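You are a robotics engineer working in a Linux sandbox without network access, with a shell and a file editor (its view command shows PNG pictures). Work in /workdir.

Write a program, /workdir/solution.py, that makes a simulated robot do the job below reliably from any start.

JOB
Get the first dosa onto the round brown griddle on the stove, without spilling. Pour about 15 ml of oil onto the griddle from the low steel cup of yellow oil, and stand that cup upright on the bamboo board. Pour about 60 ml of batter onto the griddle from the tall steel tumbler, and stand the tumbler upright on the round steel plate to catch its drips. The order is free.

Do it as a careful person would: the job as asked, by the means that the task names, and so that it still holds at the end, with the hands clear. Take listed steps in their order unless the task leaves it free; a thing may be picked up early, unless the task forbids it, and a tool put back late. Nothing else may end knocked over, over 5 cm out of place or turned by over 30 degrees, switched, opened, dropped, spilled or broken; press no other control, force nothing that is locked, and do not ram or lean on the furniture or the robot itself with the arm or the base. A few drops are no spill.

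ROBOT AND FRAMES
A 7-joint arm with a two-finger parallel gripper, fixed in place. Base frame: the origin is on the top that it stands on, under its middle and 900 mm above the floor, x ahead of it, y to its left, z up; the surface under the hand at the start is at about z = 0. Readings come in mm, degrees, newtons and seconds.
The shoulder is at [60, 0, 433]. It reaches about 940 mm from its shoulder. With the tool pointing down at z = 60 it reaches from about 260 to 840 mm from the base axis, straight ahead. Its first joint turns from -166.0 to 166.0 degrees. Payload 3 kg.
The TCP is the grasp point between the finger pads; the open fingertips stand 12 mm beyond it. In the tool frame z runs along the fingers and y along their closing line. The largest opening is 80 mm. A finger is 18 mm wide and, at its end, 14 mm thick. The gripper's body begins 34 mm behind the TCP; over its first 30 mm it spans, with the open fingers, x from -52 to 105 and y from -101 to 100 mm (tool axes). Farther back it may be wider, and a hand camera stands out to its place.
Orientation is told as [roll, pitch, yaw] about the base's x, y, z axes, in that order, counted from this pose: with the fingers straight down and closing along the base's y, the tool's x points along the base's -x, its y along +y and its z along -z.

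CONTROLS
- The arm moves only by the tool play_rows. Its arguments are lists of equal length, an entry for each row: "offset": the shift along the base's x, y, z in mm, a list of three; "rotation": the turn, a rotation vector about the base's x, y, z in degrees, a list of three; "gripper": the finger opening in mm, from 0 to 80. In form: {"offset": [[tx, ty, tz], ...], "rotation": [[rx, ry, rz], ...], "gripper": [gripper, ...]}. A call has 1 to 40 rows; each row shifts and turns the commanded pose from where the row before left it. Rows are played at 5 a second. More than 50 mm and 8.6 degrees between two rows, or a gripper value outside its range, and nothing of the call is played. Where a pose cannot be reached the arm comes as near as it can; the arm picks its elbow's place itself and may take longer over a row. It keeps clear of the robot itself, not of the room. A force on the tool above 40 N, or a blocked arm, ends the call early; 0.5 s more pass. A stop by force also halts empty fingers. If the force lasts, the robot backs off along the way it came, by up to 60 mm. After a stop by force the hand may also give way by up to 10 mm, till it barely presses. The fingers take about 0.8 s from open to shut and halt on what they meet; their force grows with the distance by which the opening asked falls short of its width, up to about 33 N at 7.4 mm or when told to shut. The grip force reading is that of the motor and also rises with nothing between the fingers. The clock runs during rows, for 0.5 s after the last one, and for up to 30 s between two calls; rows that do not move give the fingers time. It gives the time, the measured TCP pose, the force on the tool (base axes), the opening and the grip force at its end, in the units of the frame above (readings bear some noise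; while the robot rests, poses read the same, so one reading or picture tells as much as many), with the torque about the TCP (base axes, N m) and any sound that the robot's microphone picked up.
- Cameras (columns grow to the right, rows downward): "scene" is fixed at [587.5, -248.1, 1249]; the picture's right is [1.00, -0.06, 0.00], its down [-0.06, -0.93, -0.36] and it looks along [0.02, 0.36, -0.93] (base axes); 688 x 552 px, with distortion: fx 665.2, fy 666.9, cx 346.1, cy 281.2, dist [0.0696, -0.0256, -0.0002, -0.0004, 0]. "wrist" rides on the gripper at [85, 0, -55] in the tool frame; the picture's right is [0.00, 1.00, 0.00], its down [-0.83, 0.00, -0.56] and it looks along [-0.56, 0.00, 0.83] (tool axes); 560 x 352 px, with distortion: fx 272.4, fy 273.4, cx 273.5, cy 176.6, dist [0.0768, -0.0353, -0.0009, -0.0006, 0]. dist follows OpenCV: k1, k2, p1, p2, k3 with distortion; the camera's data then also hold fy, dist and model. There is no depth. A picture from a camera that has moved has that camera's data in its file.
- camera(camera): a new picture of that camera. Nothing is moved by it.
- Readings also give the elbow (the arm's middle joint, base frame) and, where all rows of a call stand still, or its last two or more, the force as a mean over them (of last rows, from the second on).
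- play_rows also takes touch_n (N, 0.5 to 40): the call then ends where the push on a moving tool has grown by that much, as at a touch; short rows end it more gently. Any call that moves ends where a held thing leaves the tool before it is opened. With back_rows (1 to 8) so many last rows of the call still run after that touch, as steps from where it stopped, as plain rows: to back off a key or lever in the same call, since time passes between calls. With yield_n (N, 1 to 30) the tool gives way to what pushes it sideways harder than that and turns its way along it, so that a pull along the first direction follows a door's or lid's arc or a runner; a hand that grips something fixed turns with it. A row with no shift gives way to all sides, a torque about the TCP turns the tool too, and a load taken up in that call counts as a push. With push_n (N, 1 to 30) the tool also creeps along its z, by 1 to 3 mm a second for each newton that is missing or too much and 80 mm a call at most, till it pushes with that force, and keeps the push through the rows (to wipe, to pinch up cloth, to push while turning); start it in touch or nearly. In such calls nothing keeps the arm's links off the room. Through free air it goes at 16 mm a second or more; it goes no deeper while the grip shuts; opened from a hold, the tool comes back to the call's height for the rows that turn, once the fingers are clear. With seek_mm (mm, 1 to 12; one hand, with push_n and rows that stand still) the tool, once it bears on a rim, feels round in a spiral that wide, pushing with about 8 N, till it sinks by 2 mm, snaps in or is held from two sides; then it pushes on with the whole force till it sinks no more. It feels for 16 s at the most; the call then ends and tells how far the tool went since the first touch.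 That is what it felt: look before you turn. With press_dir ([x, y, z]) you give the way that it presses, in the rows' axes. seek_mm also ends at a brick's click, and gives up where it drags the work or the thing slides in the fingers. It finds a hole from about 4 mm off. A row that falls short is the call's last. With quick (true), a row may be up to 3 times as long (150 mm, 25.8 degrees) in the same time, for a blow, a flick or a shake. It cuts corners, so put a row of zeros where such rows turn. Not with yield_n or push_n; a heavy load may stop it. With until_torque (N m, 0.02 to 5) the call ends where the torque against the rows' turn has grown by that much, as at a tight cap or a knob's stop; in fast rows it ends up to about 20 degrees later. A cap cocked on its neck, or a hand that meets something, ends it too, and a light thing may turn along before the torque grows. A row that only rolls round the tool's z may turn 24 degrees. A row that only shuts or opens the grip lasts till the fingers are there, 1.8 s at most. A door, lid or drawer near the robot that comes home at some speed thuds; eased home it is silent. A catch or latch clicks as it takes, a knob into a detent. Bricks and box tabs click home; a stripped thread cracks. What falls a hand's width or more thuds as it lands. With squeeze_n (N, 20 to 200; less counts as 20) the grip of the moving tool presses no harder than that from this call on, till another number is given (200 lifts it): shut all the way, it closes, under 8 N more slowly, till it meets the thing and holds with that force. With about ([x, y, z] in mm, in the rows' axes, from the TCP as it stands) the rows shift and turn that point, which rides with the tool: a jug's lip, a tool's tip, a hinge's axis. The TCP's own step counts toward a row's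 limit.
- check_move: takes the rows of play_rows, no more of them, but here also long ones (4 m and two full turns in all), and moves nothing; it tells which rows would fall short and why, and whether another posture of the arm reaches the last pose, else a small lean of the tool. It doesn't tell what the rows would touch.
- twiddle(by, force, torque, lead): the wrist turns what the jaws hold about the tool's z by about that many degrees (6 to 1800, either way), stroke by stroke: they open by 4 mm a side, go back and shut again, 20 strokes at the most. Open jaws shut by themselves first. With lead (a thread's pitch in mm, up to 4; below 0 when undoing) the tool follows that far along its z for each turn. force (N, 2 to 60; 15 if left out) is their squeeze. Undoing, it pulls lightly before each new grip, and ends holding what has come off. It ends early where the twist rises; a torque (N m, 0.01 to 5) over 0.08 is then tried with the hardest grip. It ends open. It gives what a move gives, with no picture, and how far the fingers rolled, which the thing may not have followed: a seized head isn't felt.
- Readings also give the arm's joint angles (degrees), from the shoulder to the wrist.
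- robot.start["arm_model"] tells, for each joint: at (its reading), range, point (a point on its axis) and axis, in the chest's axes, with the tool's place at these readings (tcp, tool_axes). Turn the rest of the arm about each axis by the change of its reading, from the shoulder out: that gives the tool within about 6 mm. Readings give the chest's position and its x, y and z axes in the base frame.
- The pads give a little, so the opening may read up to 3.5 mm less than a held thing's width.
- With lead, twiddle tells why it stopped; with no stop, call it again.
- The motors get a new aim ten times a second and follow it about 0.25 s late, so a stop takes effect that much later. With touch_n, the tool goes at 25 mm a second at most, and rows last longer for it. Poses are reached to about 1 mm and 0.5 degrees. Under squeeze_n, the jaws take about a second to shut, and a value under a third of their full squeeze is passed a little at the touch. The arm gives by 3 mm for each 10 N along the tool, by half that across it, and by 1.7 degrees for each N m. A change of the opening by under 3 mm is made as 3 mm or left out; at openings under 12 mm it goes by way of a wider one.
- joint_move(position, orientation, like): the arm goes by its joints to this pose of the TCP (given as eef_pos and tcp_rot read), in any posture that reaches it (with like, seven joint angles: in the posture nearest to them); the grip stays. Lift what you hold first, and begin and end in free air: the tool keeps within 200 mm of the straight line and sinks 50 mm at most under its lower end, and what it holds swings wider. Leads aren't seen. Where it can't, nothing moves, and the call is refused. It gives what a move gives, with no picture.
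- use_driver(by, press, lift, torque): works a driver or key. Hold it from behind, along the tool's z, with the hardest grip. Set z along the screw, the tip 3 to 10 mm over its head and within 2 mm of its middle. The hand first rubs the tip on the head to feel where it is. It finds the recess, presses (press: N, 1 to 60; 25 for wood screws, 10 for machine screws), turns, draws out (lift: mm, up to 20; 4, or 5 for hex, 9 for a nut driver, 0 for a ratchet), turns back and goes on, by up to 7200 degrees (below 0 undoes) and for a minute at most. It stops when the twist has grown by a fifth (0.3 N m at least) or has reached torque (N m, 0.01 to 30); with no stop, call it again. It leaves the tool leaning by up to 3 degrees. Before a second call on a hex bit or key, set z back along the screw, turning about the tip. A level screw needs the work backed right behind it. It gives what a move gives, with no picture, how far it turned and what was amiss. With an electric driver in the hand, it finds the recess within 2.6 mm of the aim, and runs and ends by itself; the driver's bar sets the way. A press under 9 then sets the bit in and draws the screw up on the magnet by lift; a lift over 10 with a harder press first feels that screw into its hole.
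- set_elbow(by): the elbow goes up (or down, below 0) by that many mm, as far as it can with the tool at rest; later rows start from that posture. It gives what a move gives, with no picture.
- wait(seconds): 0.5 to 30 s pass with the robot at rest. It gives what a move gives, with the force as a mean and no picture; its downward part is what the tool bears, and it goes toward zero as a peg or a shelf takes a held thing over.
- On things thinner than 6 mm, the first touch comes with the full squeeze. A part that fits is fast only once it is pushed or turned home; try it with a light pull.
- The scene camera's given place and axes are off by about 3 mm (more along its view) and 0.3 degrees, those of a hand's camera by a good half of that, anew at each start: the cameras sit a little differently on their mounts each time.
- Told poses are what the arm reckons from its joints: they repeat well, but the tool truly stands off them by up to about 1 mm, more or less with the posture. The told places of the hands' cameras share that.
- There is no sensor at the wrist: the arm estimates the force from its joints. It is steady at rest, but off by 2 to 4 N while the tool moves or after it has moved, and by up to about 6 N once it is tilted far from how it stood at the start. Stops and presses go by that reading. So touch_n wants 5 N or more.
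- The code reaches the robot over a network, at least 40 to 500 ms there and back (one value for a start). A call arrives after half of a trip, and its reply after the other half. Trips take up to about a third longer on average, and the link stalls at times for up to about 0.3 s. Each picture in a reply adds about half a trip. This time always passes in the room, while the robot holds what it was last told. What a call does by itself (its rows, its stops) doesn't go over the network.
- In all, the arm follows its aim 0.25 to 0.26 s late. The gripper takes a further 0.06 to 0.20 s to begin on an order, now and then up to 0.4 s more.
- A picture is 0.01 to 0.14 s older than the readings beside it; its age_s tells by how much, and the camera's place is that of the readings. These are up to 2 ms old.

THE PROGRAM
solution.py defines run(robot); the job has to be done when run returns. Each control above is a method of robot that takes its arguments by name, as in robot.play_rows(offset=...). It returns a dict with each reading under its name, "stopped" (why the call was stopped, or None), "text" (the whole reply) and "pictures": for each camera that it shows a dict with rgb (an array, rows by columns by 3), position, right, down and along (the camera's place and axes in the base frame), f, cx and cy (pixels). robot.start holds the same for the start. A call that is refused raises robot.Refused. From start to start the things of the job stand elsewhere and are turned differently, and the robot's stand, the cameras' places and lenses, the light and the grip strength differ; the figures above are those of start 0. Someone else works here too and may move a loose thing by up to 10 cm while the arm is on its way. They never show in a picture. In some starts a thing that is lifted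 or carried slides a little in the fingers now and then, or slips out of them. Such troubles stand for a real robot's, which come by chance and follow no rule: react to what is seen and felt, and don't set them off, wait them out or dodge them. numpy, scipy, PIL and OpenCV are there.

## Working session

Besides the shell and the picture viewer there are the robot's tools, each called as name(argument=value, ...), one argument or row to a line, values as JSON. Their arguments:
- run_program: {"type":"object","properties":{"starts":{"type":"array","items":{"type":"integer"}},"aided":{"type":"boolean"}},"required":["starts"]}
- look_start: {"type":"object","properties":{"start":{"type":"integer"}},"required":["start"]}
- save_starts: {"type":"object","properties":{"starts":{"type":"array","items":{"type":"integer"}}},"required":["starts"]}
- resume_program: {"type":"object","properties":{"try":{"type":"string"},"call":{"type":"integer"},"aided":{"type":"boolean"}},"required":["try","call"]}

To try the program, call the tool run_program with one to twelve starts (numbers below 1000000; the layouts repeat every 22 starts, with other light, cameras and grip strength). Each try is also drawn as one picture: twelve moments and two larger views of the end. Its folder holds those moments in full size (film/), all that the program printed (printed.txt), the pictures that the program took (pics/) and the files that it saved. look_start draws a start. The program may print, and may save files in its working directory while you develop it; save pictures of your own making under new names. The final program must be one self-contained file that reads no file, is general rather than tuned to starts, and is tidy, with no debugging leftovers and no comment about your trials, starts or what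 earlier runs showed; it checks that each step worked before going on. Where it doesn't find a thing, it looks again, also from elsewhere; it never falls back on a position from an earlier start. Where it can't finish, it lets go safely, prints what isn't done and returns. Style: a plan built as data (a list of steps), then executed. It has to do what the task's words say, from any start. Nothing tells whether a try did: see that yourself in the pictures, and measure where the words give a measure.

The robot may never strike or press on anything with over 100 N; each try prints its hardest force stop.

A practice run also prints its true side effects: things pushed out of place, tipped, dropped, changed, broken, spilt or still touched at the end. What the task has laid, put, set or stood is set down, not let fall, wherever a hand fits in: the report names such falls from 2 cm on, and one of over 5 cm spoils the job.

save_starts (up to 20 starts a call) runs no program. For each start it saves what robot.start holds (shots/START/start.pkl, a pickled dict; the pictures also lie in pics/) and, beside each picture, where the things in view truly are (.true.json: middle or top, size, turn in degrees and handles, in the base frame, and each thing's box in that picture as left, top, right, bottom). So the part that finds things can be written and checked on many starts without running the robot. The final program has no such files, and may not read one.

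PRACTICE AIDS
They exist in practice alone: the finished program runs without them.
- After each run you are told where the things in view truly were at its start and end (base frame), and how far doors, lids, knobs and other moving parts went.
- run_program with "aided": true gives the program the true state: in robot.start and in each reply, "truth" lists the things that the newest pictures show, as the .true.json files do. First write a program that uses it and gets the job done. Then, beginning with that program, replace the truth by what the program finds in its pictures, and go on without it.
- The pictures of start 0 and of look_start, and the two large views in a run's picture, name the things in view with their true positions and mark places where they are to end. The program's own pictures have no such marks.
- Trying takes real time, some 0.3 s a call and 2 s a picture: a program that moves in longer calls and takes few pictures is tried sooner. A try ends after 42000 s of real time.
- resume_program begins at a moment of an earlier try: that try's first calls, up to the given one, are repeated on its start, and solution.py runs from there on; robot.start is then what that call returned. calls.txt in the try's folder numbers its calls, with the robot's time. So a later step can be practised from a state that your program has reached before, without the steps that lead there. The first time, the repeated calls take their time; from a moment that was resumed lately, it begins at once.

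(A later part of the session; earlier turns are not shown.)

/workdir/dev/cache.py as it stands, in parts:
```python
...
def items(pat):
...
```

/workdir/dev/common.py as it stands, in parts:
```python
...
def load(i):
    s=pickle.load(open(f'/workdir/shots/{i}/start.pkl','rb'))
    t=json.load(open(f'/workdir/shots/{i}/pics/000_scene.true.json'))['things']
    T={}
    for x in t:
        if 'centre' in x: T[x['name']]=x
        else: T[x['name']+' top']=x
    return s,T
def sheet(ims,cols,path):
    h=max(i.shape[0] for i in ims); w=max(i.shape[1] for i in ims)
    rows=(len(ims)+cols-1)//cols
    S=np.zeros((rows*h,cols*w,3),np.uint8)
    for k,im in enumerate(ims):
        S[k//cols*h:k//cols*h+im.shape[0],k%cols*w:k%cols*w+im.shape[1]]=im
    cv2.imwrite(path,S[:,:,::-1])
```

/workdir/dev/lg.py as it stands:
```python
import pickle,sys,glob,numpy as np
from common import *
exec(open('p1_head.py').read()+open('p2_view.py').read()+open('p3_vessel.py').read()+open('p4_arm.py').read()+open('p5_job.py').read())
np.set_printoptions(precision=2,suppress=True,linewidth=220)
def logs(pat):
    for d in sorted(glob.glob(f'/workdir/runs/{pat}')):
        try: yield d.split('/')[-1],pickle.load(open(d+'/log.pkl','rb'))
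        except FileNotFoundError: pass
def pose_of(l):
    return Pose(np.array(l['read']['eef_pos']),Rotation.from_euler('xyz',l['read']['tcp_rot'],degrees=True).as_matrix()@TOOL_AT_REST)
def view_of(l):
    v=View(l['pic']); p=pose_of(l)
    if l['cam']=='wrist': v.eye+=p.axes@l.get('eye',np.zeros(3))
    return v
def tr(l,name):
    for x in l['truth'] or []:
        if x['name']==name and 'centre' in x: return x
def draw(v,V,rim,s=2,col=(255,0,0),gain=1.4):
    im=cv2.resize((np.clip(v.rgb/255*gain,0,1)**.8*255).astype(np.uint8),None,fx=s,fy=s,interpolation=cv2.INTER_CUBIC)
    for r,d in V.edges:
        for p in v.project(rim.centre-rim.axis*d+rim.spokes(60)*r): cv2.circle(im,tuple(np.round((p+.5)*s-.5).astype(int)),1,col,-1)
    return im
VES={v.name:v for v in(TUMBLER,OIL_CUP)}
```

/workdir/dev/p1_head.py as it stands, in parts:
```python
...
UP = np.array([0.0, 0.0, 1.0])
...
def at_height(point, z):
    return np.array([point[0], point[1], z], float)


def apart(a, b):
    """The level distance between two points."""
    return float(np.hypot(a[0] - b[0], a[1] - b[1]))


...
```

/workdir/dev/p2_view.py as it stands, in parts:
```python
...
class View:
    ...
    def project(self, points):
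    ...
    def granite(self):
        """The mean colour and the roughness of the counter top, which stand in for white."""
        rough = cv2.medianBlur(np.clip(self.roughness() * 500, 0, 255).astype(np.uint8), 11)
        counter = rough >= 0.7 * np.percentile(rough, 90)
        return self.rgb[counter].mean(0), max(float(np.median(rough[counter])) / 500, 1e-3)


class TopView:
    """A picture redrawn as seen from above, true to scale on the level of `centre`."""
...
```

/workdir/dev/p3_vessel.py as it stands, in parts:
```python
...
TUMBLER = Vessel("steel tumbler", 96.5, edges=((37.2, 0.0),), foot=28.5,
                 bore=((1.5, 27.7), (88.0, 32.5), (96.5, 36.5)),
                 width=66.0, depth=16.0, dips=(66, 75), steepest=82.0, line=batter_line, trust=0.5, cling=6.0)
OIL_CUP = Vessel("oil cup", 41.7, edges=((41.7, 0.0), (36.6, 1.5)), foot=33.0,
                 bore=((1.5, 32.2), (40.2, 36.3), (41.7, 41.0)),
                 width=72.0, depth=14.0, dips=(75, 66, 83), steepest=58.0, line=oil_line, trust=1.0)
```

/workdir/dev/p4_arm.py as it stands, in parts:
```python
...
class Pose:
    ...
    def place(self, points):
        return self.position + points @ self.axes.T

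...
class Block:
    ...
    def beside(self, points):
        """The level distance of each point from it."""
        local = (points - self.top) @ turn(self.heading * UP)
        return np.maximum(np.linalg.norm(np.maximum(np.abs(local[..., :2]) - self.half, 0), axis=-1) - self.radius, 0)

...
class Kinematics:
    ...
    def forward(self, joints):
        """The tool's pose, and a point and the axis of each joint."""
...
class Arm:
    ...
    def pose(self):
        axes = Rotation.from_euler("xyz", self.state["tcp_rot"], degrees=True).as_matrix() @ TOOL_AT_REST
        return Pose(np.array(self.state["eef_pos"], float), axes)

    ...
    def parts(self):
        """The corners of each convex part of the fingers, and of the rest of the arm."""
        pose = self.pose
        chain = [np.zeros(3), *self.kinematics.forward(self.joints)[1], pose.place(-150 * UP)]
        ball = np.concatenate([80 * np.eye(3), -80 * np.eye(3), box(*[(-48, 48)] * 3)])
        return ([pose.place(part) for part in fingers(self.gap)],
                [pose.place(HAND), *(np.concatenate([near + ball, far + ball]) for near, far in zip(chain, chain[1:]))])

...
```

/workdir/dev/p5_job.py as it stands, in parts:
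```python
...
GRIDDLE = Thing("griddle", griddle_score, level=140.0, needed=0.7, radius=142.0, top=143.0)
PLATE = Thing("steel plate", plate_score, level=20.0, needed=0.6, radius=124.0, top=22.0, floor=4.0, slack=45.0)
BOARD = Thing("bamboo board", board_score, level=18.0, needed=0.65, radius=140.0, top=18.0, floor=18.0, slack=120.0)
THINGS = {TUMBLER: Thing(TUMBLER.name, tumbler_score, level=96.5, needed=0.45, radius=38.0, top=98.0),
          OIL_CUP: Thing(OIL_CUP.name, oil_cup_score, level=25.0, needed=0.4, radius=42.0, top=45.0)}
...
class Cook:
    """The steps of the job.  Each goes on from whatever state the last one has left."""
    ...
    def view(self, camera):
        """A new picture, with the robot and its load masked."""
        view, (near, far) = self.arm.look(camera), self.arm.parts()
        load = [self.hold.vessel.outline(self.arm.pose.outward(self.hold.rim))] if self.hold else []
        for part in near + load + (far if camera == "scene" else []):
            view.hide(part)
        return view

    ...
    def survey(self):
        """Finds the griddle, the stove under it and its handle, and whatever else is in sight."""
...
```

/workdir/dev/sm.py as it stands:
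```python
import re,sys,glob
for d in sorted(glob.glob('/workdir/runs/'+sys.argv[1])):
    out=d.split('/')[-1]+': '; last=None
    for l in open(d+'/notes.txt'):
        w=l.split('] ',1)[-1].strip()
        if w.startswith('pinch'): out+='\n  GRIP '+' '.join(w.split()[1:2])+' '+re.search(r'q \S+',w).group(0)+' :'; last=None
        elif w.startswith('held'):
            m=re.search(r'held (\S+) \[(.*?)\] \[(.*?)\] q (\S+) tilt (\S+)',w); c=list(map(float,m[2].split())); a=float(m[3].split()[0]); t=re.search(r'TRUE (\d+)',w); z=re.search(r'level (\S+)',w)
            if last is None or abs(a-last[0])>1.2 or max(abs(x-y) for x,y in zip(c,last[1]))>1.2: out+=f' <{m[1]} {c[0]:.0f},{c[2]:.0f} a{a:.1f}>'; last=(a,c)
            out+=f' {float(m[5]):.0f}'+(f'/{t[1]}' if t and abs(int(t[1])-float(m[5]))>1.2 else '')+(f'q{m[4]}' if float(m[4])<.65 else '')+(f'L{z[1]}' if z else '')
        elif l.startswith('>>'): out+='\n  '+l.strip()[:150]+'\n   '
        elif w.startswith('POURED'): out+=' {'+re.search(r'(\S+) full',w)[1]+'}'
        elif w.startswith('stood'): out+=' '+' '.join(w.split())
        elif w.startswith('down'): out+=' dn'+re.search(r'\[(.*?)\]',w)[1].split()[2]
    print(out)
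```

```bash
cd /workdir/dev; python sm.py '024*' | cut -c1-330; ls /workdir/runs/024_start103 /workdir/shots/1000
```

```text
024_start100: 
  GRIP 66.0 q 1.12 : <66.0 8,-14 a23.8> 1L35.6 1L36.0 1L35.2 0L35.2 {0.0} <66.0 9,-14 a24.0> 58 73 1L16.0 6L15.6 {44.0} 63 78 0L8.0 6L7.2 {62.3} 6L7.4 0L7.9 0L8.5 dn0.99 stood [-0.27 0.03 -1.39] 0.84
  GRIP 74.4 q 0.79 : <74.4 7,-12 a23.3> 0L16.0 0L16.0 0L16.0 0L16.0 {0.0} 28 43 0L13.0 6L12.9 {10.7} 31 46 0L11.5 6L11.5 {15.8} 6L11.6 0L11.6 0L11.6 dn0.58 stood [-0.4 0.43 -0.15] 0.93
  >> Done.
   
  >> 61.9/88 15.5/50
   
024_start101: 
  GRIP 67.1 q 1.18 : <67.1 8,-14 a24.1> 1L47.4 1L47.4 1L47.6 0L46.4 {0.0} 50 65 0L31.6 6L31.4 {40.2} 55 70 0L22.8 6L22.6 {61.9} 6L22.4 0L22.6 0L23.0 dn0.21 stood [-0.23 -0.34 -1.36] 0.81
  GRIP 72.8 q 0.77 : <72.8 7,-12 a23.4> 0L18.0 0L18.0 0L18.0 0L17.8 {0.0} 25 40 1L15.3 6L15.4 {9.6} 28 43 1L13.2 6L13.5 {16.5} 6L13.7 1L13.6 0L13.4 dn0.71 stood [ 0.45 -0.43 0.82] 0.91
  >> Done.
   
  >> 62.0/121 15.9/57
   
024_start102: 
  GRIP 66.7 q 1.22 : <66.7 8,-14 a23.7> 1L45.6 1L45.8 1L45.8 <66.0 10,-14 a23.9> 0L45.0 {0.0} 51 <65.8 12,-12 a24.0> 66 0L30.0 6L29.6 {40.1} 56 71 0L21.2 6L20.0 {62.2} 6L20.2 1L20.5 0L20.8 dn0.3 stood [-0.8 -0.01 -2.22] 0.85
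  GRIP 74.2 q 1.02 : <74.2 5,-13 a14.9> 1L16.2 0L16.2 0L16.6 0L16.2 {0.0} 29 43 0L13.2 6L13.0 {11.0} 30 45 0L12.4 6L12.2 {13.8} 31 46 0L11.6 6L11.4 {16.6} 7L11.4 0L11.2 0L11.6 dn0.37 stood [ 0.08 -0.44 -0.09] 0.86
  >> Done.
   
  >> 62.2/116 16.9/50
   
024_start103: 
  >> Trouble: the arm fell short of its aim
   
  >> Trouble: the arm fell short of its aim
   
  >> Trouble: the arm fell short of its aim
   
  >> Trouble: the arm fell short of its aim
   
  >> Trouble: the arm fell short of its aim
   
  >> Trouble: the arm fell short of its aim
   
  >> Trouble: the arm fell short of its aim
   
  >> Trouble: the arm fell short of its aim
   
  >> Trouble: the arm fell short of its aim
   
  >> Trouble: the arm fell short of its aim
   
  >> Not done: pour 60 ml of batter onto the griddle; stand the tumbler on the steel plate; pour 15 ml of oil onto the griddle; stand the oil cup on the
   
  >> 0.0/0 0.0/0
   
024_start104: 
  GRIP 67.6 q 1.04 : <67.6 8,-14 a24.1> 1L45.0 1L45.2 1L45.0 0L44.8 {0.0} 52 66 0L28.6 6L28.0 {41.1} 56 72 0L20.2 6L19.4 {61.8} 6L19.4 0L19.8 0L20.2 dn1.32 stood [ 0.55 0.76 -0.06] 0.85
  GRIP 74.5 q 0.83 : <74.5 5,-13 a14.8> 0L18.8 0L18.8 0L18.4 0L18.6 {0.0} 24 39 1L15.8 6L15.6 {10.8} 26 40 0L14.6 6L14.6 {14.7} 6L14.6 1L14.4 0L14.4 dn0.53 stood [-0.11 -0.06 0.37] 0.87
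  >> Done.
   
  >> 61.7/114 14.7/59
   
024_start105: 
  GRIP 67.5 q 1.21 : <67.5 8,-14 a23.6> 0L44.4 0L44.6 0L44.0 0L44.2 {0.0} 52 67 0L26.6 6L27.0 {42.1} 56 72 0L19.0 6L19.0 {61.3} 6L19.0 1L20.6 1L18.8 dn0.68 stood [-0.28 -0.59 -0.42] 0.81
  GRIP 73.9 q 0.77 : <73.9 7,-12 a23.4> 0L17.2 0L17.0 <73.2 9,-14 a23.4> 3L17.0 <72.4 12,-14 a23.7> 0L16.8 {0.0} 26 41 0L13.6 6L13.8 {11.8} 29 43 0L12.6 6L12.6 {15.7} 6L12.6 0L12.4 0L12.8 dn0.87 stood [ 0.67 -0.2 0.71] 0.87
  >> Done.
   
  >> 61.3/112 15.7/53
   
024_start106: 
  GRIP 67.5 q 1.03 : <67.5 8,-14 a23.7> 1L36.2 1L36.0 <68.0 3,-11 a18.7> 5L35.2 0L35.2 {0.0} 58 74 1L16.2 6L16.2 {43.7} 63 78 0L9.2 6L9.5 {60.5} 6L9.3 0L9.4 0L9.8 dn0.39 stood [-0.78 0.14 -1.5 ] 0.85
  GRIP 72.9 q 0.78 : <72.9 7,-12 a23.4> 0L17.3 0L17.5 1L17.3 0L17.3 {0.0} 26 41 0L14.2 6L14.3 {10.7} 29 43 0L13.0 6L13.1 {15.0} 6L13.2 0L13.0 0L13.2 dn-0.79 stood [-0.14 0.17 -0.89] 0.89
  >> Done.
   
  >> 60.4/88 14.8/54
   
024_start107: 
  GRIP 66.0 q 1.30 : <66.0 8,-14 a24.1> 1L45.8 1L45.8 1L46.0 0L45.8 {0.0} 51 66 0L30.4 6L30.4 {39.4} 56 71 1L20.9 6L20.2 {62.7} 5L20.8 0L21.4 0L21.0 dn0.17 stood [-1.18 0.3 -1.52] 0.79
  GRIP 72.6 q 0.93 : <72.6 5,-13 a15.6> 1L15.8 1L15.8 1L15.6 0L15.6 {0.0} 29 44 0L12.8 6L12.6 {10.6} 32 46 1L11.8 6L11.6 {14.1} 6L11.6 0L11.6 0L11.6 dn0.02 stood [-0.28 0.35 -0.34] 0.9
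  >> Done.
   
  >> 62.2/117 14.4/49
   
024_start108: 
  GRIP 65.9 q 1.21 : <65.9 8,-14 a23.8> 1L42.8 1L43.4 1L43.4 0L43.2 {0.0} 53 68 0L25.8 6L25.0 {42.6} 57 72 0L19.0 6L18.6 {59.9} 6L18.6 0L18.8 0L18.8 dn1.01 stood [-0.81 0. -1.92] 0.84
  GRIP 72.4 q 0.94 : <72.4 5,-13 a15.6> 1L15.2 1L15.0 1L15.2 0L15.0 {0.0} 30 45 0L12.0 6L11.8 {11.3} 33 47 0L11.0 6L11.0 {14.4} 6L11.0 0L10.8 0L10.8 dn0.08 stood [ 0.17 0.03 -0.15] 0.83
  >> Done.
   
  >> 59.9/110 14.4/46
   
024_start109: 
  GRIP 66.0 q 1.17 : <66.0 8,-14 a23.9> 1L39.0 1L39.4 1L39.2 0L38.2 {0.0} 56 71 1L20.4 6L19.6 {43.7} 60 75 0L13.2 6L12.8 {60.8} 6L13.0 0L12.8 0L13.4 dn0.64 stood [-0.08 1.89 -1.1 ] 0.81
  GRIP 74.1 q 0.84 : <74.1 7,-12 a23.0> 0L19.2 0L19.2 <75.6 3,-7 a3.3> 21 1L19.0 {0.0} 1L19.0 0L19.0 0L19.0 0L19.0 0L19.0 dn0.18 stood [ 0.28 -0.27 0.31] 0.84
  >> Trouble: the oil cup slid in the fingers
   
  GRIP 72.5 q 1.03 : <72.5 5,-13 a15.4> 1L18.7 1L18.5 1L18.4 0L18.6 {0.0} 23 38 0L15.8 6L15.6 {11.9} 25 39 0L15.2 6L14.2 {15.5} 6L13.9 0L13.9 0L14.3 dn-0.17 stood [-0.15 -0.59 -0.51] 0.85
  >> Done.
   
  >> 60.8/98 17.2/60
   
024_start110: 
  GRIP 66.7 q 1.16 : <66.7 8,-14 a24.0> 1L41.8 1L41.4 1L41.6 0L41.2 {0.0} 54 69 0L24.4 6L24.0 {41.6} 59 74 0L16.4 6L15.6 {61.4} 6L15.8 0L15.9 0L15.6 dn1.23 stood [-1.3 0.48 -1.85] 0.74
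  GRIP 72.9 q 0.91 : <72.9 5,-13 a15.8> 1L16.8 1L16.8 1L16.8 0L16.6 {0.0} 27 42 0L14.2 6L14.0 {9.6} 30 44 0L12.4 6L12.4 {15.6} 6L12.4 0L12.4 0L12.3 dn0.52 stood [1.36 0.07 0.21] 0.86
  >> Done.
   
  >> 61.7/104 15.6/52
   
024_start111: 
  GRIP 65.9 q 1.06 : <65.9 8,-14 a23.9> 1L34.0 1L34.6 1L34.2 0L34.6 {0.0} 59 74 0L14.8 6L14.2 {44.3} 64 79 0L7.8 6L7.4 {60.8} 6L7.4 <65.9 8,-14 a22.7> 1L9.3 1L8.8 dn0.47 stood [-0.58 1.62 -2.15] 0.88
  GRIP 74.2 q 0.96 : <74.2 5,-13 a15.2> 1L17.9 0L18.2 0L18.0 0L18.2 {0.0} 25 40 0L15.0 6L14.8 {11.5} 27 42 0L14.0 6L14.0 {14.7} 6L14.2 0L14.0 0L14.0 dn0.15 stood [-0.01 0.06 -0.08] 0.85
  >> Done.
   
  >> 60.5/85 14.7/57
   
/workdir/runs/024_start103:
calls.txt
film
film.png
log.pkl
moves.pkl
notes.txt
pics
printed.txt
solution.py

/workdir/shots/1000:
pics
start.pkl
```

View /workdir/runs/024_start109/film.png

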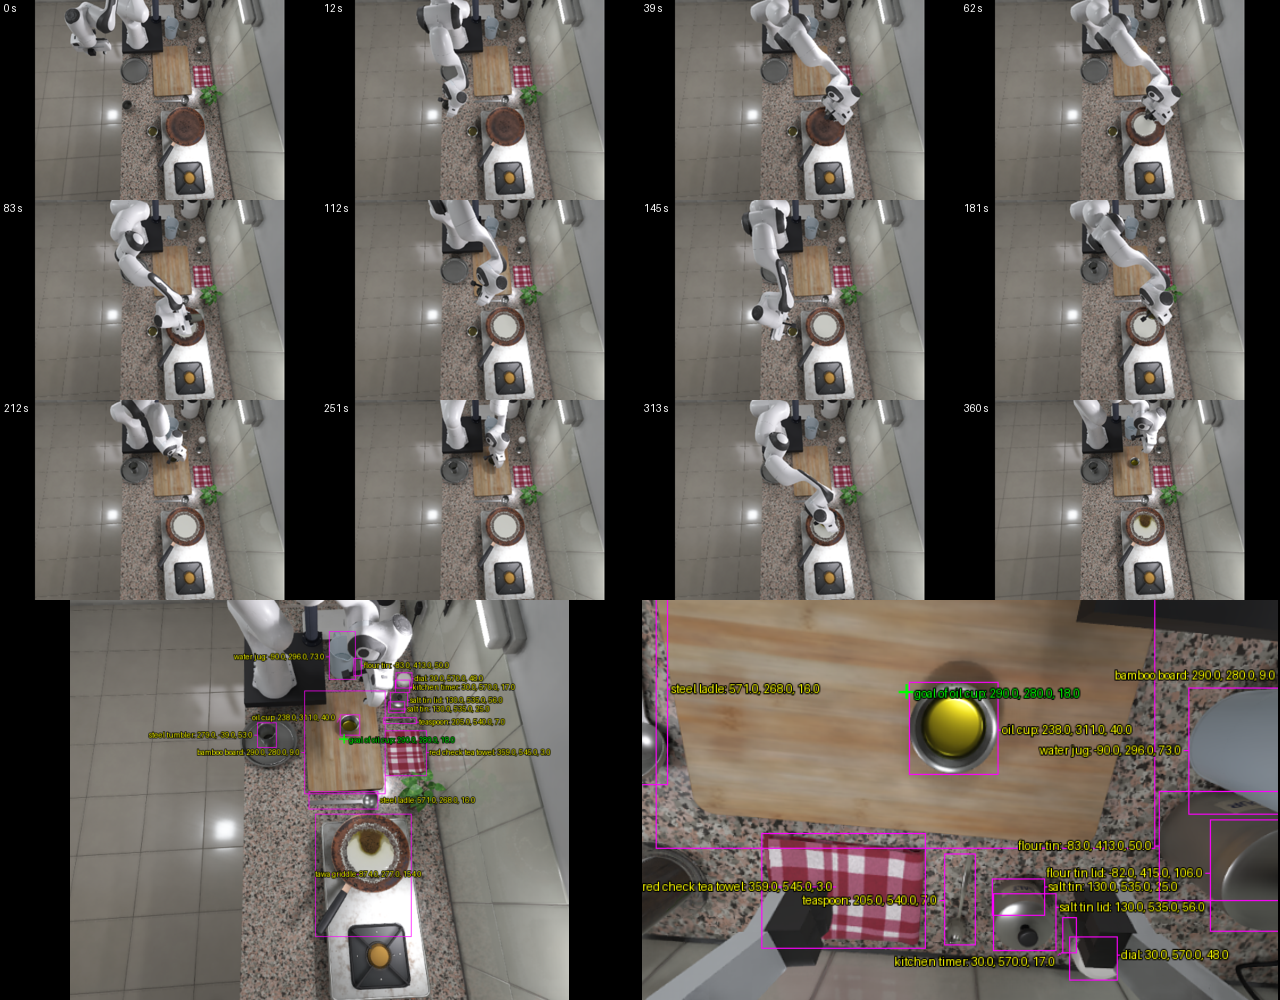

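save_starts(
  starts=[1020,1021,1022,1023,1024,1025,1026,1027,1028,1029,1030,1031,1032,1033,1034,1035,1036,1037,1038,1039],
)

```text
shots/1020: start.pkl, pics/000_scene.true.json, pics/000_wrist.true.json
shots/1021: start.pkl, pics/000_scene.true.json, pics/000_wrist.true.json
shots/1022: start.pkl, pics/000_scene.true.json, pics/000_wrist.true.json
shots/1023: start.pkl, pics/000_scene.true.json, pics/000_wrist.true.json
shots/1024: start.pkl, pics/000_scene.true.json, pics/000_wrist.true.json
shots/1025: start.pkl, pics/000_scene.true.json, pics/000_wrist.true.json
shots/1026: start.pkl, pics/000_scene.true.json, pics/000_wrist.true.json
shots/1027: start.pkl, pics/000_scene.true.json, pics/000_wrist.true.json
shots/1028: start.pkl, pics/000_scene.true.json, pics/000_wrist.true.json
shots/1029: start.pkl, pics/000_scene.true.json, pics/000_wrist.true.json
shots/1030: start.pkl, pics/000_scene.true.json, pics/000_wrist.true.json
shots/1031: start.pkl, pics/000_scene.true.json, pics/000_wrist.true.json
shots/1032: start.pkl, pics/000_scene.true.json, pics/000_wrist.true.json
shots/1033: start.pkl, pics/000_scene.true.json, pics/000_wrist.true.json
shots/1034: start.pkl, pics/000_scene.true.json, pics/000_wrist.true.json
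shots/1035: start.pkl, pics/000_scene.true.json, pics/000_wrist.true.json
shots/1036: start.pkl, pics/000_scene.true.json, pics/000_wrist.true.json
shots/1037: start.pkl, pics/000_scene.true.json, pics/000_wrist.true.json
shots/1038: start.pkl, pics/000_scene.true.json, pics/000_wrist.true.json
shots/1039: start.pkl, pics/000_scene.true.json, pics/000_wrist.true.json
```

save_starts(
  starts=[1040,1041,1042,1043,1044,1045,1046,1047,1048,1049,1050,1051,1052,1053,1054,1055,1056,1057,1058,1059],
)

```text
shots/1040: start.pkl, pics/000_scene.true.json, pics/000_wrist.true.json
shots/1041: start.pkl, pics/000_scene.true.json, pics/000_wrist.true.json
shots/1042: start.pkl, pics/000_scene.true.json, pics/000_wrist.true.json
shots/1043: start.pkl, pics/000_scene.true.json, pics/000_wrist.true.json
shots/1044: start.pkl, pics/000_scene.true.json, pics/000_wrist.true.json
shots/1045: start.pkl, pics/000_scene.true.json, pics/000_wrist.true.json
shots/1046: start.pkl, pics/000_scene.true.json, pics/000_wrist.true.json
shots/1047: start.pkl, pics/000_scene.true.json, pics/000_wrist.true.json
shots/1048: start.pkl, pics/000_scene.true.json, pics/000_wrist.true.json
shots/1049: start.pkl, pics/000_scene.true.json, pics/000_wrist.true.json
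shots/1050: start.pkl, pics/000_scene.true.json, pics/000_wrist.true.json
shots/1051: start.pkl, pics/000_scene.true.json, pics/000_wrist.true.json
shots/1052: start.pkl, pics/000_scene.true.json, pics/000_wrist.true.json
shots/1053: start.pkl, pics/000_scene.true.json, pics/000_wrist.true.json
shots/1054: start.pkl, pics/000_scene.true.json, pics/000_wrist.true.json
shots/1055: start.pkl, pics/000_scene.true.json, pics/000_wrist.true.json
shots/1056: start.pkl, pics/000_scene.true.json, pics/000_wrist.true.json
shots/1057: start.pkl, pics/000_scene.true.json, pics/000_wrist.true.json
shots/1058: start.pkl, pics/000_scene.true.json, pics/000_wrist.true.json
shots/1059: start.pkl, pics/000_scene.true.json, pics/000_wrist.true.json
```

save_starts(
  starts=[1060,1061,1062,1063,1064,1065,1066,1067,1068,1069,1070,1071,1072,1073,1074,1075,1076,1077,1078,1079],
)

```text
shots/1060: start.pkl, pics/000_scene.true.json, pics/000_wrist.true.json
shots/1061: start.pkl, pics/000_scene.true.json, pics/000_wrist.true.json
shots/1062: start.pkl, pics/000_scene.true.json, pics/000_wrist.true.json
shots/1063: start.pkl, pics/000_scene.true.json, pics/000_wrist.true.json
shots/1064: start.pkl, pics/000_scene.true.json, pics/000_wrist.true.json
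shots/1065: start.pkl, pics/000_scene.true.json, pics/000_wrist.true.json
shots/1066: start.pkl, pics/000_scene.true.json, pics/000_wrist.true.json
shots/1067: start.pkl, pics/000_scene.true.json, pics/000_wrist.true.json
shots/1068: start.pkl, pics/000_scene.true.json, pics/000_wrist.true.json
shots/1069: start.pkl, pics/000_scene.true.json, pics/000_wrist.true.json
shots/1070: start.pkl, pics/000_scene.true.json, pics/000_wrist.true.json
shots/1071: start.pkl, pics/000_scene.true.json, pics/000_wrist.true.json
shots/1072: start.pkl, pics/000_scene.true.json, pics/000_wrist.true.json
shots/1073: start.pkl, pics/000_scene.true.json, pics/000_wrist.true.json
shots/1074: start.pkl, pics/000_scene.true.json, pics/000_wrist.true.json
shots/1075: start.pkl, pics/000_scene.true.json, pics/000_wrist.true.json
shots/1076: start.pkl, pics/000_scene.true.json, pics/000_wrist.true.json
shots/1077: start.pkl, pics/000_scene.true.json, pics/000_wrist.true.json
shots/1078: start.pkl, pics/000_scene.true.json, pics/000_wrist.true.json
shots/1079: start.pkl, pics/000_scene.true.json, pics/000_wrist.true.json
```

save_starts(
  starts=[1080,1081,1082,1083,1084,1085,1086,1087,1088,1089,1090,1091,1092,1093,1094,1095,1096,1097,1098,1099],
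)

```text
shots/1080: start.pkl, pics/000_scene.true.json, pics/000_wrist.true.json
shots/1081: start.pkl, pics/000_scene.true.json, pics/000_wrist.true.json
shots/1082: start.pkl, pics/000_scene.true.json, pics/000_wrist.true.json
shots/1083: start.pkl, pics/000_scene.true.json, pics/000_wrist.true.json
shots/1084: start.pkl, pics/000_scene.true.json, pics/000_wrist.true.json
shots/1085: start.pkl, pics/000_scene.true.json, pics/000_wrist.true.json
shots/1086: start.pkl, pics/000_scene.true.json, pics/000_wrist.true.json
shots/1087: start.pkl, pics/000_scene.true.json, pics/000_wrist.true.json
shots/1088: start.pkl, pics/000_scene.true.json, pics/000_wrist.true.json
shots/1089: start.pkl, pics/000_scene.true.json, pics/000_wrist.true.json
shots/1090: start.pkl, pics/000_scene.true.json, pics/000_wrist.true.json
shots/1091: start.pkl, pics/000_scene.true.json, pics/000_wrist.true.json
shots/1092: start.pkl, pics/000_scene.true.json, pics/000_wrist.true.json
shots/1093: start.pkl, pics/000_scene.true.json, pics/000_wrist.true.json
shots/1094: start.pkl, pics/000_scene.true.json, pics/000_wrist.true.json
shots/1095: start.pkl, pics/000_scene.true.json, pics/000_wrist.true.json
shots/1096: start.pkl, pics/000_scene.true.json, pics/000_wrist.true.json
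shots/1097: start.pkl, pics/000_scene.true.json, pics/000_wrist.true.json
shots/1098: start.pkl, pics/000_scene.true.json, pics/000_wrist.true.json
shots/1099: start.pkl, pics/000_scene.true.json, pics/000_wrist.true.json
```

```bash
cd /workdir/dev; grep -n "board" ../runs/024_start109/notes.txt; cat > g2.py <<'E'
from lg import *
import os
from multiprocessing import Pool
class R:
    def __init__(s,st): s.start=st; s.Refused=KeyError
    def camera(s,camera): return s.start
def truth(T):
    g=T['tawa griddle']; a=np.radians(-45 if abs(g['centre'][1]+422)<30 else 0)
    G=np.array([800*np.cos(a)-335*np.sin(a),800*np.sin(a)+335*np.cos(a)])
    def get(n):
        if n in T: return np.array(T[n]['centre'][:2])
        if n+' top' in T: return np.array(T[n+' top']['top'][:2])
    return {GRIDDLE:G,PLATE:get('steel plate'),THINGS[TUMBLER]:get('steel tumbler'),THINGS[OIL_CUP]:get('oil cup'),BOARD:get('bamboo board')}
def one(i):
    s,T=load(i); c=Cook(R(s)); rec={}
    c.survey(); v=c.view('scene'); tt=truth(T); out={}
    for th,p in tt.items():
        top=TopView(v,v.granite(),at_height(np.array([450.,0]),th.level),750,3)
        sc=th.score(top); x,y=top.points[...,0],top.points[...,1]
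        al=(np.hypot(x,y)>200)&(np.hypot(x,y)<1020)&(x>0)&(np.abs(y)<2.2*x+100)
        if th is not GRIDDLE: al&=c.stove[0].beside(top.points)>0
        near=np.hypot(x-p[0],y-p[1])<(150 if th is BOARD else 40) if p is not None else np.zeros_like(al)
        f=np.where(al&~near,sc,-1); k=np.unravel_index(f.argmax(),f.shape)
        out[th.name]=(float(np.where(al&near,sc,-1).max()),float(f.max()),top.points[k][:2], None if th not in c.places or p is None else apart(c.places[th],p))
    return i,out
if __name__=='__main__':
    ids=sorted(int(d) for d in os.listdir('/workdir/shots'))
    with Pool(2) as P: res=P.map(one,ids)
    pickle.dump(res,open('/tmp/g2.pkl','wb'))
    for th in (GRIDDLE,PLATE,BOARD,*THINGS.values()):
        t=np.array([o[th.name][0] for i,o in res]); f=np.array([o[th.name][1] for i,o in res])
        print(th.name,'need',th.needed,'true pct',np.percentile(t,[2,10,50]),'false pct',np.percentile(f,[50,90,98,100]),'notfound',(np.maximum(t,f)<th.needed).sum())
        print('   wrong',[(i,round(o[th.name][0],2),round(o[th.name][1],2),o[th.name][2].round().tolist()) for i,o in res if o[th.name][1]>max(th.needed,o[th.name][0])])
E
sed -i 's/^exec(open(.p1_head.py.).read()/exec(open("p1_head.py").read()/' lg.py; cat > /tmp/x.py <<'E'
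import json;print([ {k:v for k,v in t.items() if k!='box'} for t in json.load(open('/workdir/shots/1000/pics/000_scene.true.json'))['things']][:6])
E
python /tmp/x.py; time python g2.py
```

```text
4:[1 p0 t0] spot bamboo board 1.0 [372. 294.  18.]
50:[82 p33 t197] spot bamboo board 0.91 [316. 324.  18.]
53:[85 p35 t200] spot bamboo board 0.82 [196. 304.  18.]
56:[88 p37 t206] spot bamboo board 0.94 [232. 294.  18.]
58:[91 p39 t212] spot bamboo board 0.78 [232. 294.  18.]
62:[100 p42 t230] spot bamboo board 0.96 [232. 294.  18.]
87:[147 p60 t336] spot bamboo board 0.94 [238. 310.  18.]
89:[150 p62 t342] spot bamboo board -0.04 [238. 338.  18.]
93:[159 p65 t359] spot bamboo board 0.95 [240. 296.  18.]
[{'name': 'oil cup', 'centre': [802.0, 67.0, 22.0], 'size': [84.0, 82.0, 45.0], 'yaw': 148.0, 'tilt': 0, 'foot_top_z': [0.0, 45.0]}, {'name': 'tawa griddle', 'centre': [874.0, 277.0, 154.0], 'size': [469.0, 281.0, 57.0], 'yaw': -38.0, 'tilt': 0, 'foot_top_z': [126.0, 183.0], 'handles': [[997.0, 181.0, 163.0]]}, {'name': 'bamboo board', 'top': [290.0, 280.0, 18.0], 'size': [430.0, 280.0], 'yaw': 0.0}, {'name': 'steel tumbler', 'centre': [583.0, 18.0, 49.0], 'size': [76.0, 74.0, 98.0], 'yaw': -106.0, 'tilt': 0, 'foot_top_z': [0.0, 98.0]}, {'name': 'steel plate', 'top': [386.0, -47.0, 4.0], 'size': [159.0, 159.0], 'yaw': 90.0}]
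griddle need 0.7 true pct [1.15 1.17 1.26] false pct [0.53 0.58 0.62 0.63] notfound 0
   wrong []
steel plate need 0.6 true pct [0.08 1.05 1.22] false pct [0.46 0.55 0.65 0.75] notfound 8
   wrong []
bamboo board need 0.65 true pct [-1.    0.85  1.  ] false pct [0.81 0.86 0.99 1.  ] notfound 4
   wrong [(11, -1.0, 0.74, [423.0, 318.0]), (25, -1.0, 1.0, [369.0, 300.0]), (42, -1.0, 1.0, [372.0, 294.0]), (1028, -1.0, 1.0, [378.0, 297.0]), (1033, -1.0, 0.68, [420.0, 303.0]), (1039, -1.0, 0.86, [387.0, 297.0]), (1065, -1.0, 0.96, [384.0, 315.0]), (1069, -1.0, 1.0, [369.0, 297.0]), (1085, -1.0, 0.9, [387.0, 249.0]), (1092, -1.0, 0.77, [384.0, 342.0])]
steel tumbler need 0.45 true pct [0.55 0.81 1.11] false pct [0.38 0.71 0.82 0.91] notfound 2
   wrong []
oil cup need 0.4 true pct [0.93 0.96 0.99] false pct [0.03 0.09 0.19 0.35] notfound 0
   wrong []
real	1m57.525s
user	3m33.013s
sys	0m14.791s
```

```bash
cd /workdir/dev; cat > g3.py <<'E'
from g2 import *
res=pickle.load(open('/tmp/g2.pkl','rb')); name=sys.argv[1]; th=[t for t in (PLATE,*THINGS.values()) if t.name==name][0]
ims=[]
def crop(i,p,txt):
    s,T=load(i); c=Cook(R(s)); v=c.view('scene'); u=v.project(at_height(p,th.level)); 
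    im=v.rgb.copy(); im[...,0]=np.where(v.hidden>0,np.minimum(im[...,0]+50,255),im[...,0]); r=45 if th is not PLATE else 90
    im=cv2.getRectSubPix(im.astype(np.uint8),(2*r,2*r),tuple(map(float,u))); im=cv2.resize(im,(150,150),interpolation=cv2.INTER_CUBIC)
    cv2.putText(im,txt,(2,12),0,.42,(255,255,0),1); return im
for i,o in sorted(res,key=lambda r:-r[1][name][1])[:32]: ims.append(crop(i,o[name][2],f'{i} {o[name][1]:.2f} {o[name][2][0]:.0f},{o[name][2][1]:.0f}'))
for i,o in sorted(res,key=lambda r:r[1][name][0])[:16]:
    p=truth(load(i)[1])[th]
    if p is not None: ims.append(crop(i,p,f'T {i} {o[name][0]:.2f}'))
sheet(ims,8,'/workdir/viz/g3.png')
E
python g3.py 'steel tumbler'
```

```text
(no output)
```

View /workdir/viz/g3.png

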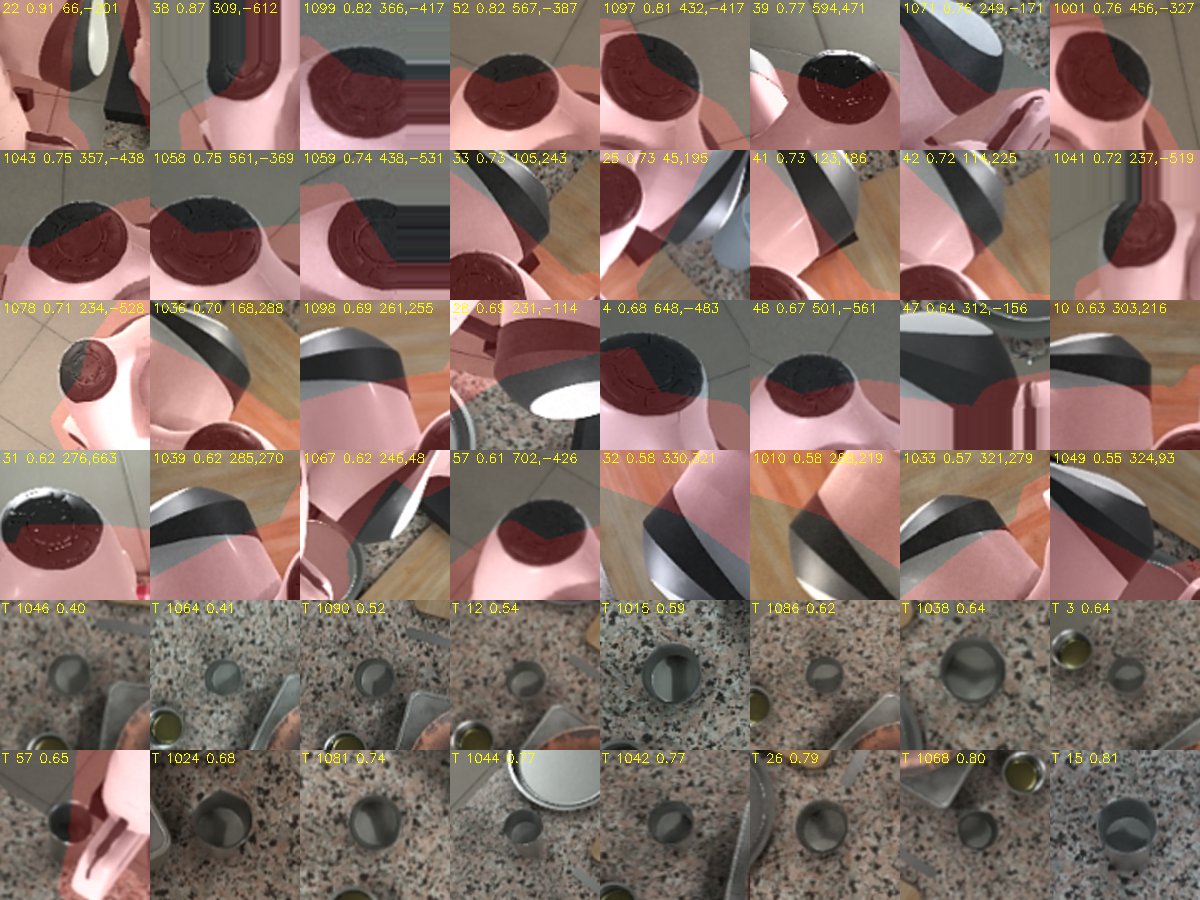

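```bash
cd /workdir/dev; cat > g4.py <<'E'
from g2 import *
s,T=load(52); c=Cook(R(s)); p=c.arm.pose
_,pts,ax=c.arm.kinematics.forward(c.arm.joints)
print(np.round((pts-p.position)@p.axes)); print(ax@p.axes)
ims=[]
for i in (52,33,1097,47,1098,1071):
    s,T=load(i); c=Cook(R(s)); v=c.view('scene'); p=c.arm.pose
    im=v.rgb.copy(); im[...,0]=np.where(v.hidden>0,np.minimum(im[...,0]+50,255),im[...,0]); im[...,2]=np.where(v.hidden>0,im[...,2]*.8,im[...,2]); im=im.astype(np.uint8).copy()
    _,pts,ax=c.arm.kinematics.forward(c.arm.joints)
    for k,q in enumerate(pts):
        u=v.project(q); cv2.putText(im,str(k+1),tuple(np.round(u).astype(int)),0,.5,(0,0,255),2)
        for sg,col in ((1,(0,255,0)),(-1,(255,0,255))):
            if k>=5: cv2.line(im,tuple(np.round(u).astype(int)),tuple(np.round(v.project(q+sg*100*ax[k])).astype(int)),col,1)
    ims.append(cv2.resize(im,None,fx=.7,fy=.7,interpolation=cv2.INTER_AREA))
sheet(ims,3,'/workdir/viz/g4.png')
E
python g4.py
```

```text
[[ 484.  -54.   -2.]
 [ 484.  -54.   -2.]
 [ 540.  -58. -314.]
 [ 459.  -49. -328.]
 [  88.   -9. -207.]
 [  88.   -9. -207.]
 [   0.    0. -100.]]
[[ 0.    0.   -1.  ]
 [ 0.07  1.    0.  ]
 [ 0.18 -0.01 -0.98]
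 [ 0.11  0.99  0.01]
 [-0.86  0.09  0.5 ]
 [ 0.1   0.99  0.  ]
 [ 0.   -0.    1.  ]]
```

View /workdir/viz/g4.png

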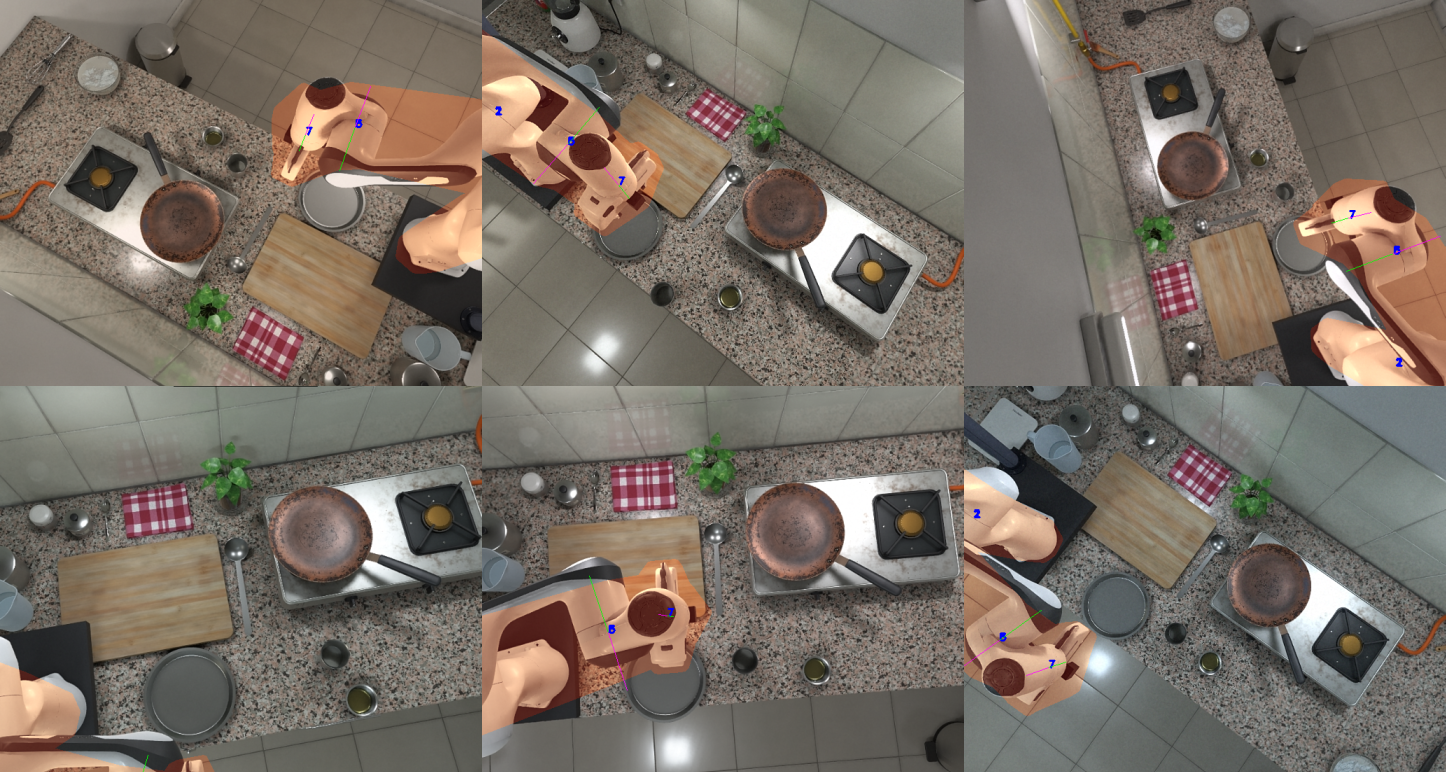

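```bash
cd /workdir/dev; cp -r /workdir/dev /tmp/dev_024; python - <<'E'
s=open('p4_arm.py').read()
old='''        pose = self.pose
        chain = [np.zeros(3), *self.kinematics.forward(self.joints)[1], pose.place(-150 * UP)]
'''
new='''        pose, (_, points, axes) = self.pose, self.kinematics.forward(self.joints)
        forearm = points[5] + 85 * axes[5]      # it runs along one side of the wrist
        chain = [np.zeros(3), *points[:4], forearm, points[5], pose.place(-245 * UP), pose.place(-120 * UP)]
'''
assert old in s
open('p4_arm.py','w').write(s.replace(old,new))
E
python g4.py >/dev/null; python - <<'E'
import re,glob,numpy as np,collections
S=collections.defaultdict(list)
for f in sorted(glob.glob('/workdir/runs/0[12]*/notes.txt')):
    for l in open(f):
        m=re.match(r'\[\d+ p(\d+) t\d+\] spot (.*?) (\S+) \[',l)
        if m and int(m[1])>0: S[m[2]].append((float(m[3]),f.split('/')[3],m[1]))
for k,v in S.items(): v.sort(); print(k,len(v),np.percentile([x[0] for x in v],[5,25,50]),v[:9])
E
time python g2.py
```

```text
steel tumbler 93 [0.606 0.88  0.96 ] [(0.0, '024_start104', '1'), (0.38, '024_start103', '1'), (0.45, '024_start103', '2'), (0.59, '019_start19', '13'), (0.6, '020_start21', '16'), (0.61, '018_start3', '1'), (0.62, '022_start3', '1'), (0.64, '018_start12', '1'), (0.68, '015_start3', '1')]
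griddle 91 [0.275 0.875 1.05 ] [(0.2, '014_start21', '27'), (0.2, '014_start8', '28'), (0.23, '014_start21', '6'), (0.24, '014_start1', '27'), (0.26, '014_start8', '7'), (0.29, '014_start1', '6'), (0.6, '024_start109', '30'), (0.72, '020_start29', '63'), (0.72, '024_start102', '30')]
steel plate 182 [0.6305 0.73   0.95  ] [(0.28, '020_start29', '8'), (0.56, '020_start30', '27'), (0.6, '018_start6', '15'), (0.6, '019_start17', '7'), (0.6, '020_start30', '12'), (0.61, '018_start4', '15'), (0.61, '024_start111', '20'), (0.62, '018_start10', '16'), (0.62, '018_start3', '15')]
oil cup 65 [0.94 0.99 1.  ] [(0.88, '020_start34', '46'), (0.93, '020_start21', '46'), (0.94, '020_start21', '31'), (0.94, '020_start30', '31'), (0.94, '020_start30', '44'), (0.94, '020_start34', '31'), (0.95, '020_start17', '31'), (0.95, '020_start29', '32'), (0.96, '020_start29', '57')]
bamboo board 155 [0.047 0.785 0.95 ] [(-0.04, '020_start21', '57'), (-0.04, '020_start29', '53'), (-0.04, '020_start30', '40'), (-0.04, '020_start30', '55'), (-0.04, '024_start109', '62'), (-0.02, '020_start17', '57'), (0.03, '018_start14', '33'), (0.04, '020_start21', '42'), (0.05, '019_start19', '36')]
griddle need 0.7 true pct [1.15 1.17 1.26] false pct [0.53 0.58 0.62 0.63] notfound 0
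   wrong []
steel plate need 0.6 true pct [0.05 1.05 1.22] false pct [0.46 0.55 0.65 0.75] notfound 9
   wrong []
bamboo board need 0.65 true pct [-1.    0.78  1.  ] false pct [0.82 0.86 0.99 1.  ] notfound 6
   wrong [(11, -1.0, 0.75, [423.0, 312.0]), (25, -1.0, 1.0, [369.0, 300.0]), (42, -1.0, 1.0, [372.0, 294.0]), (1028, -1.0, 1.0, [378.0, 297.0]), (1039, -1.0, 0.86, [387.0, 333.0]), (1065, -1.0, 0.92, [393.0, 318.0]), (1069, -1.0, 1.0, [369.0, 297.0]), (1085, -1.0, 0.91, [387.0, 252.0])]
steel tumbler need 0.45 true pct [0.55 0.81 1.11] false pct [0.36 0.46 0.55 0.64] notfound 2
   wrong []
oil cup need 0.4 true pct [0.93 0.96 0.99] false pct [0.03 0.09 0.19 0.35] notfound 0
   wrong []
real	1m45.840s
user	3m13.425s
sys	0m13.803s
```

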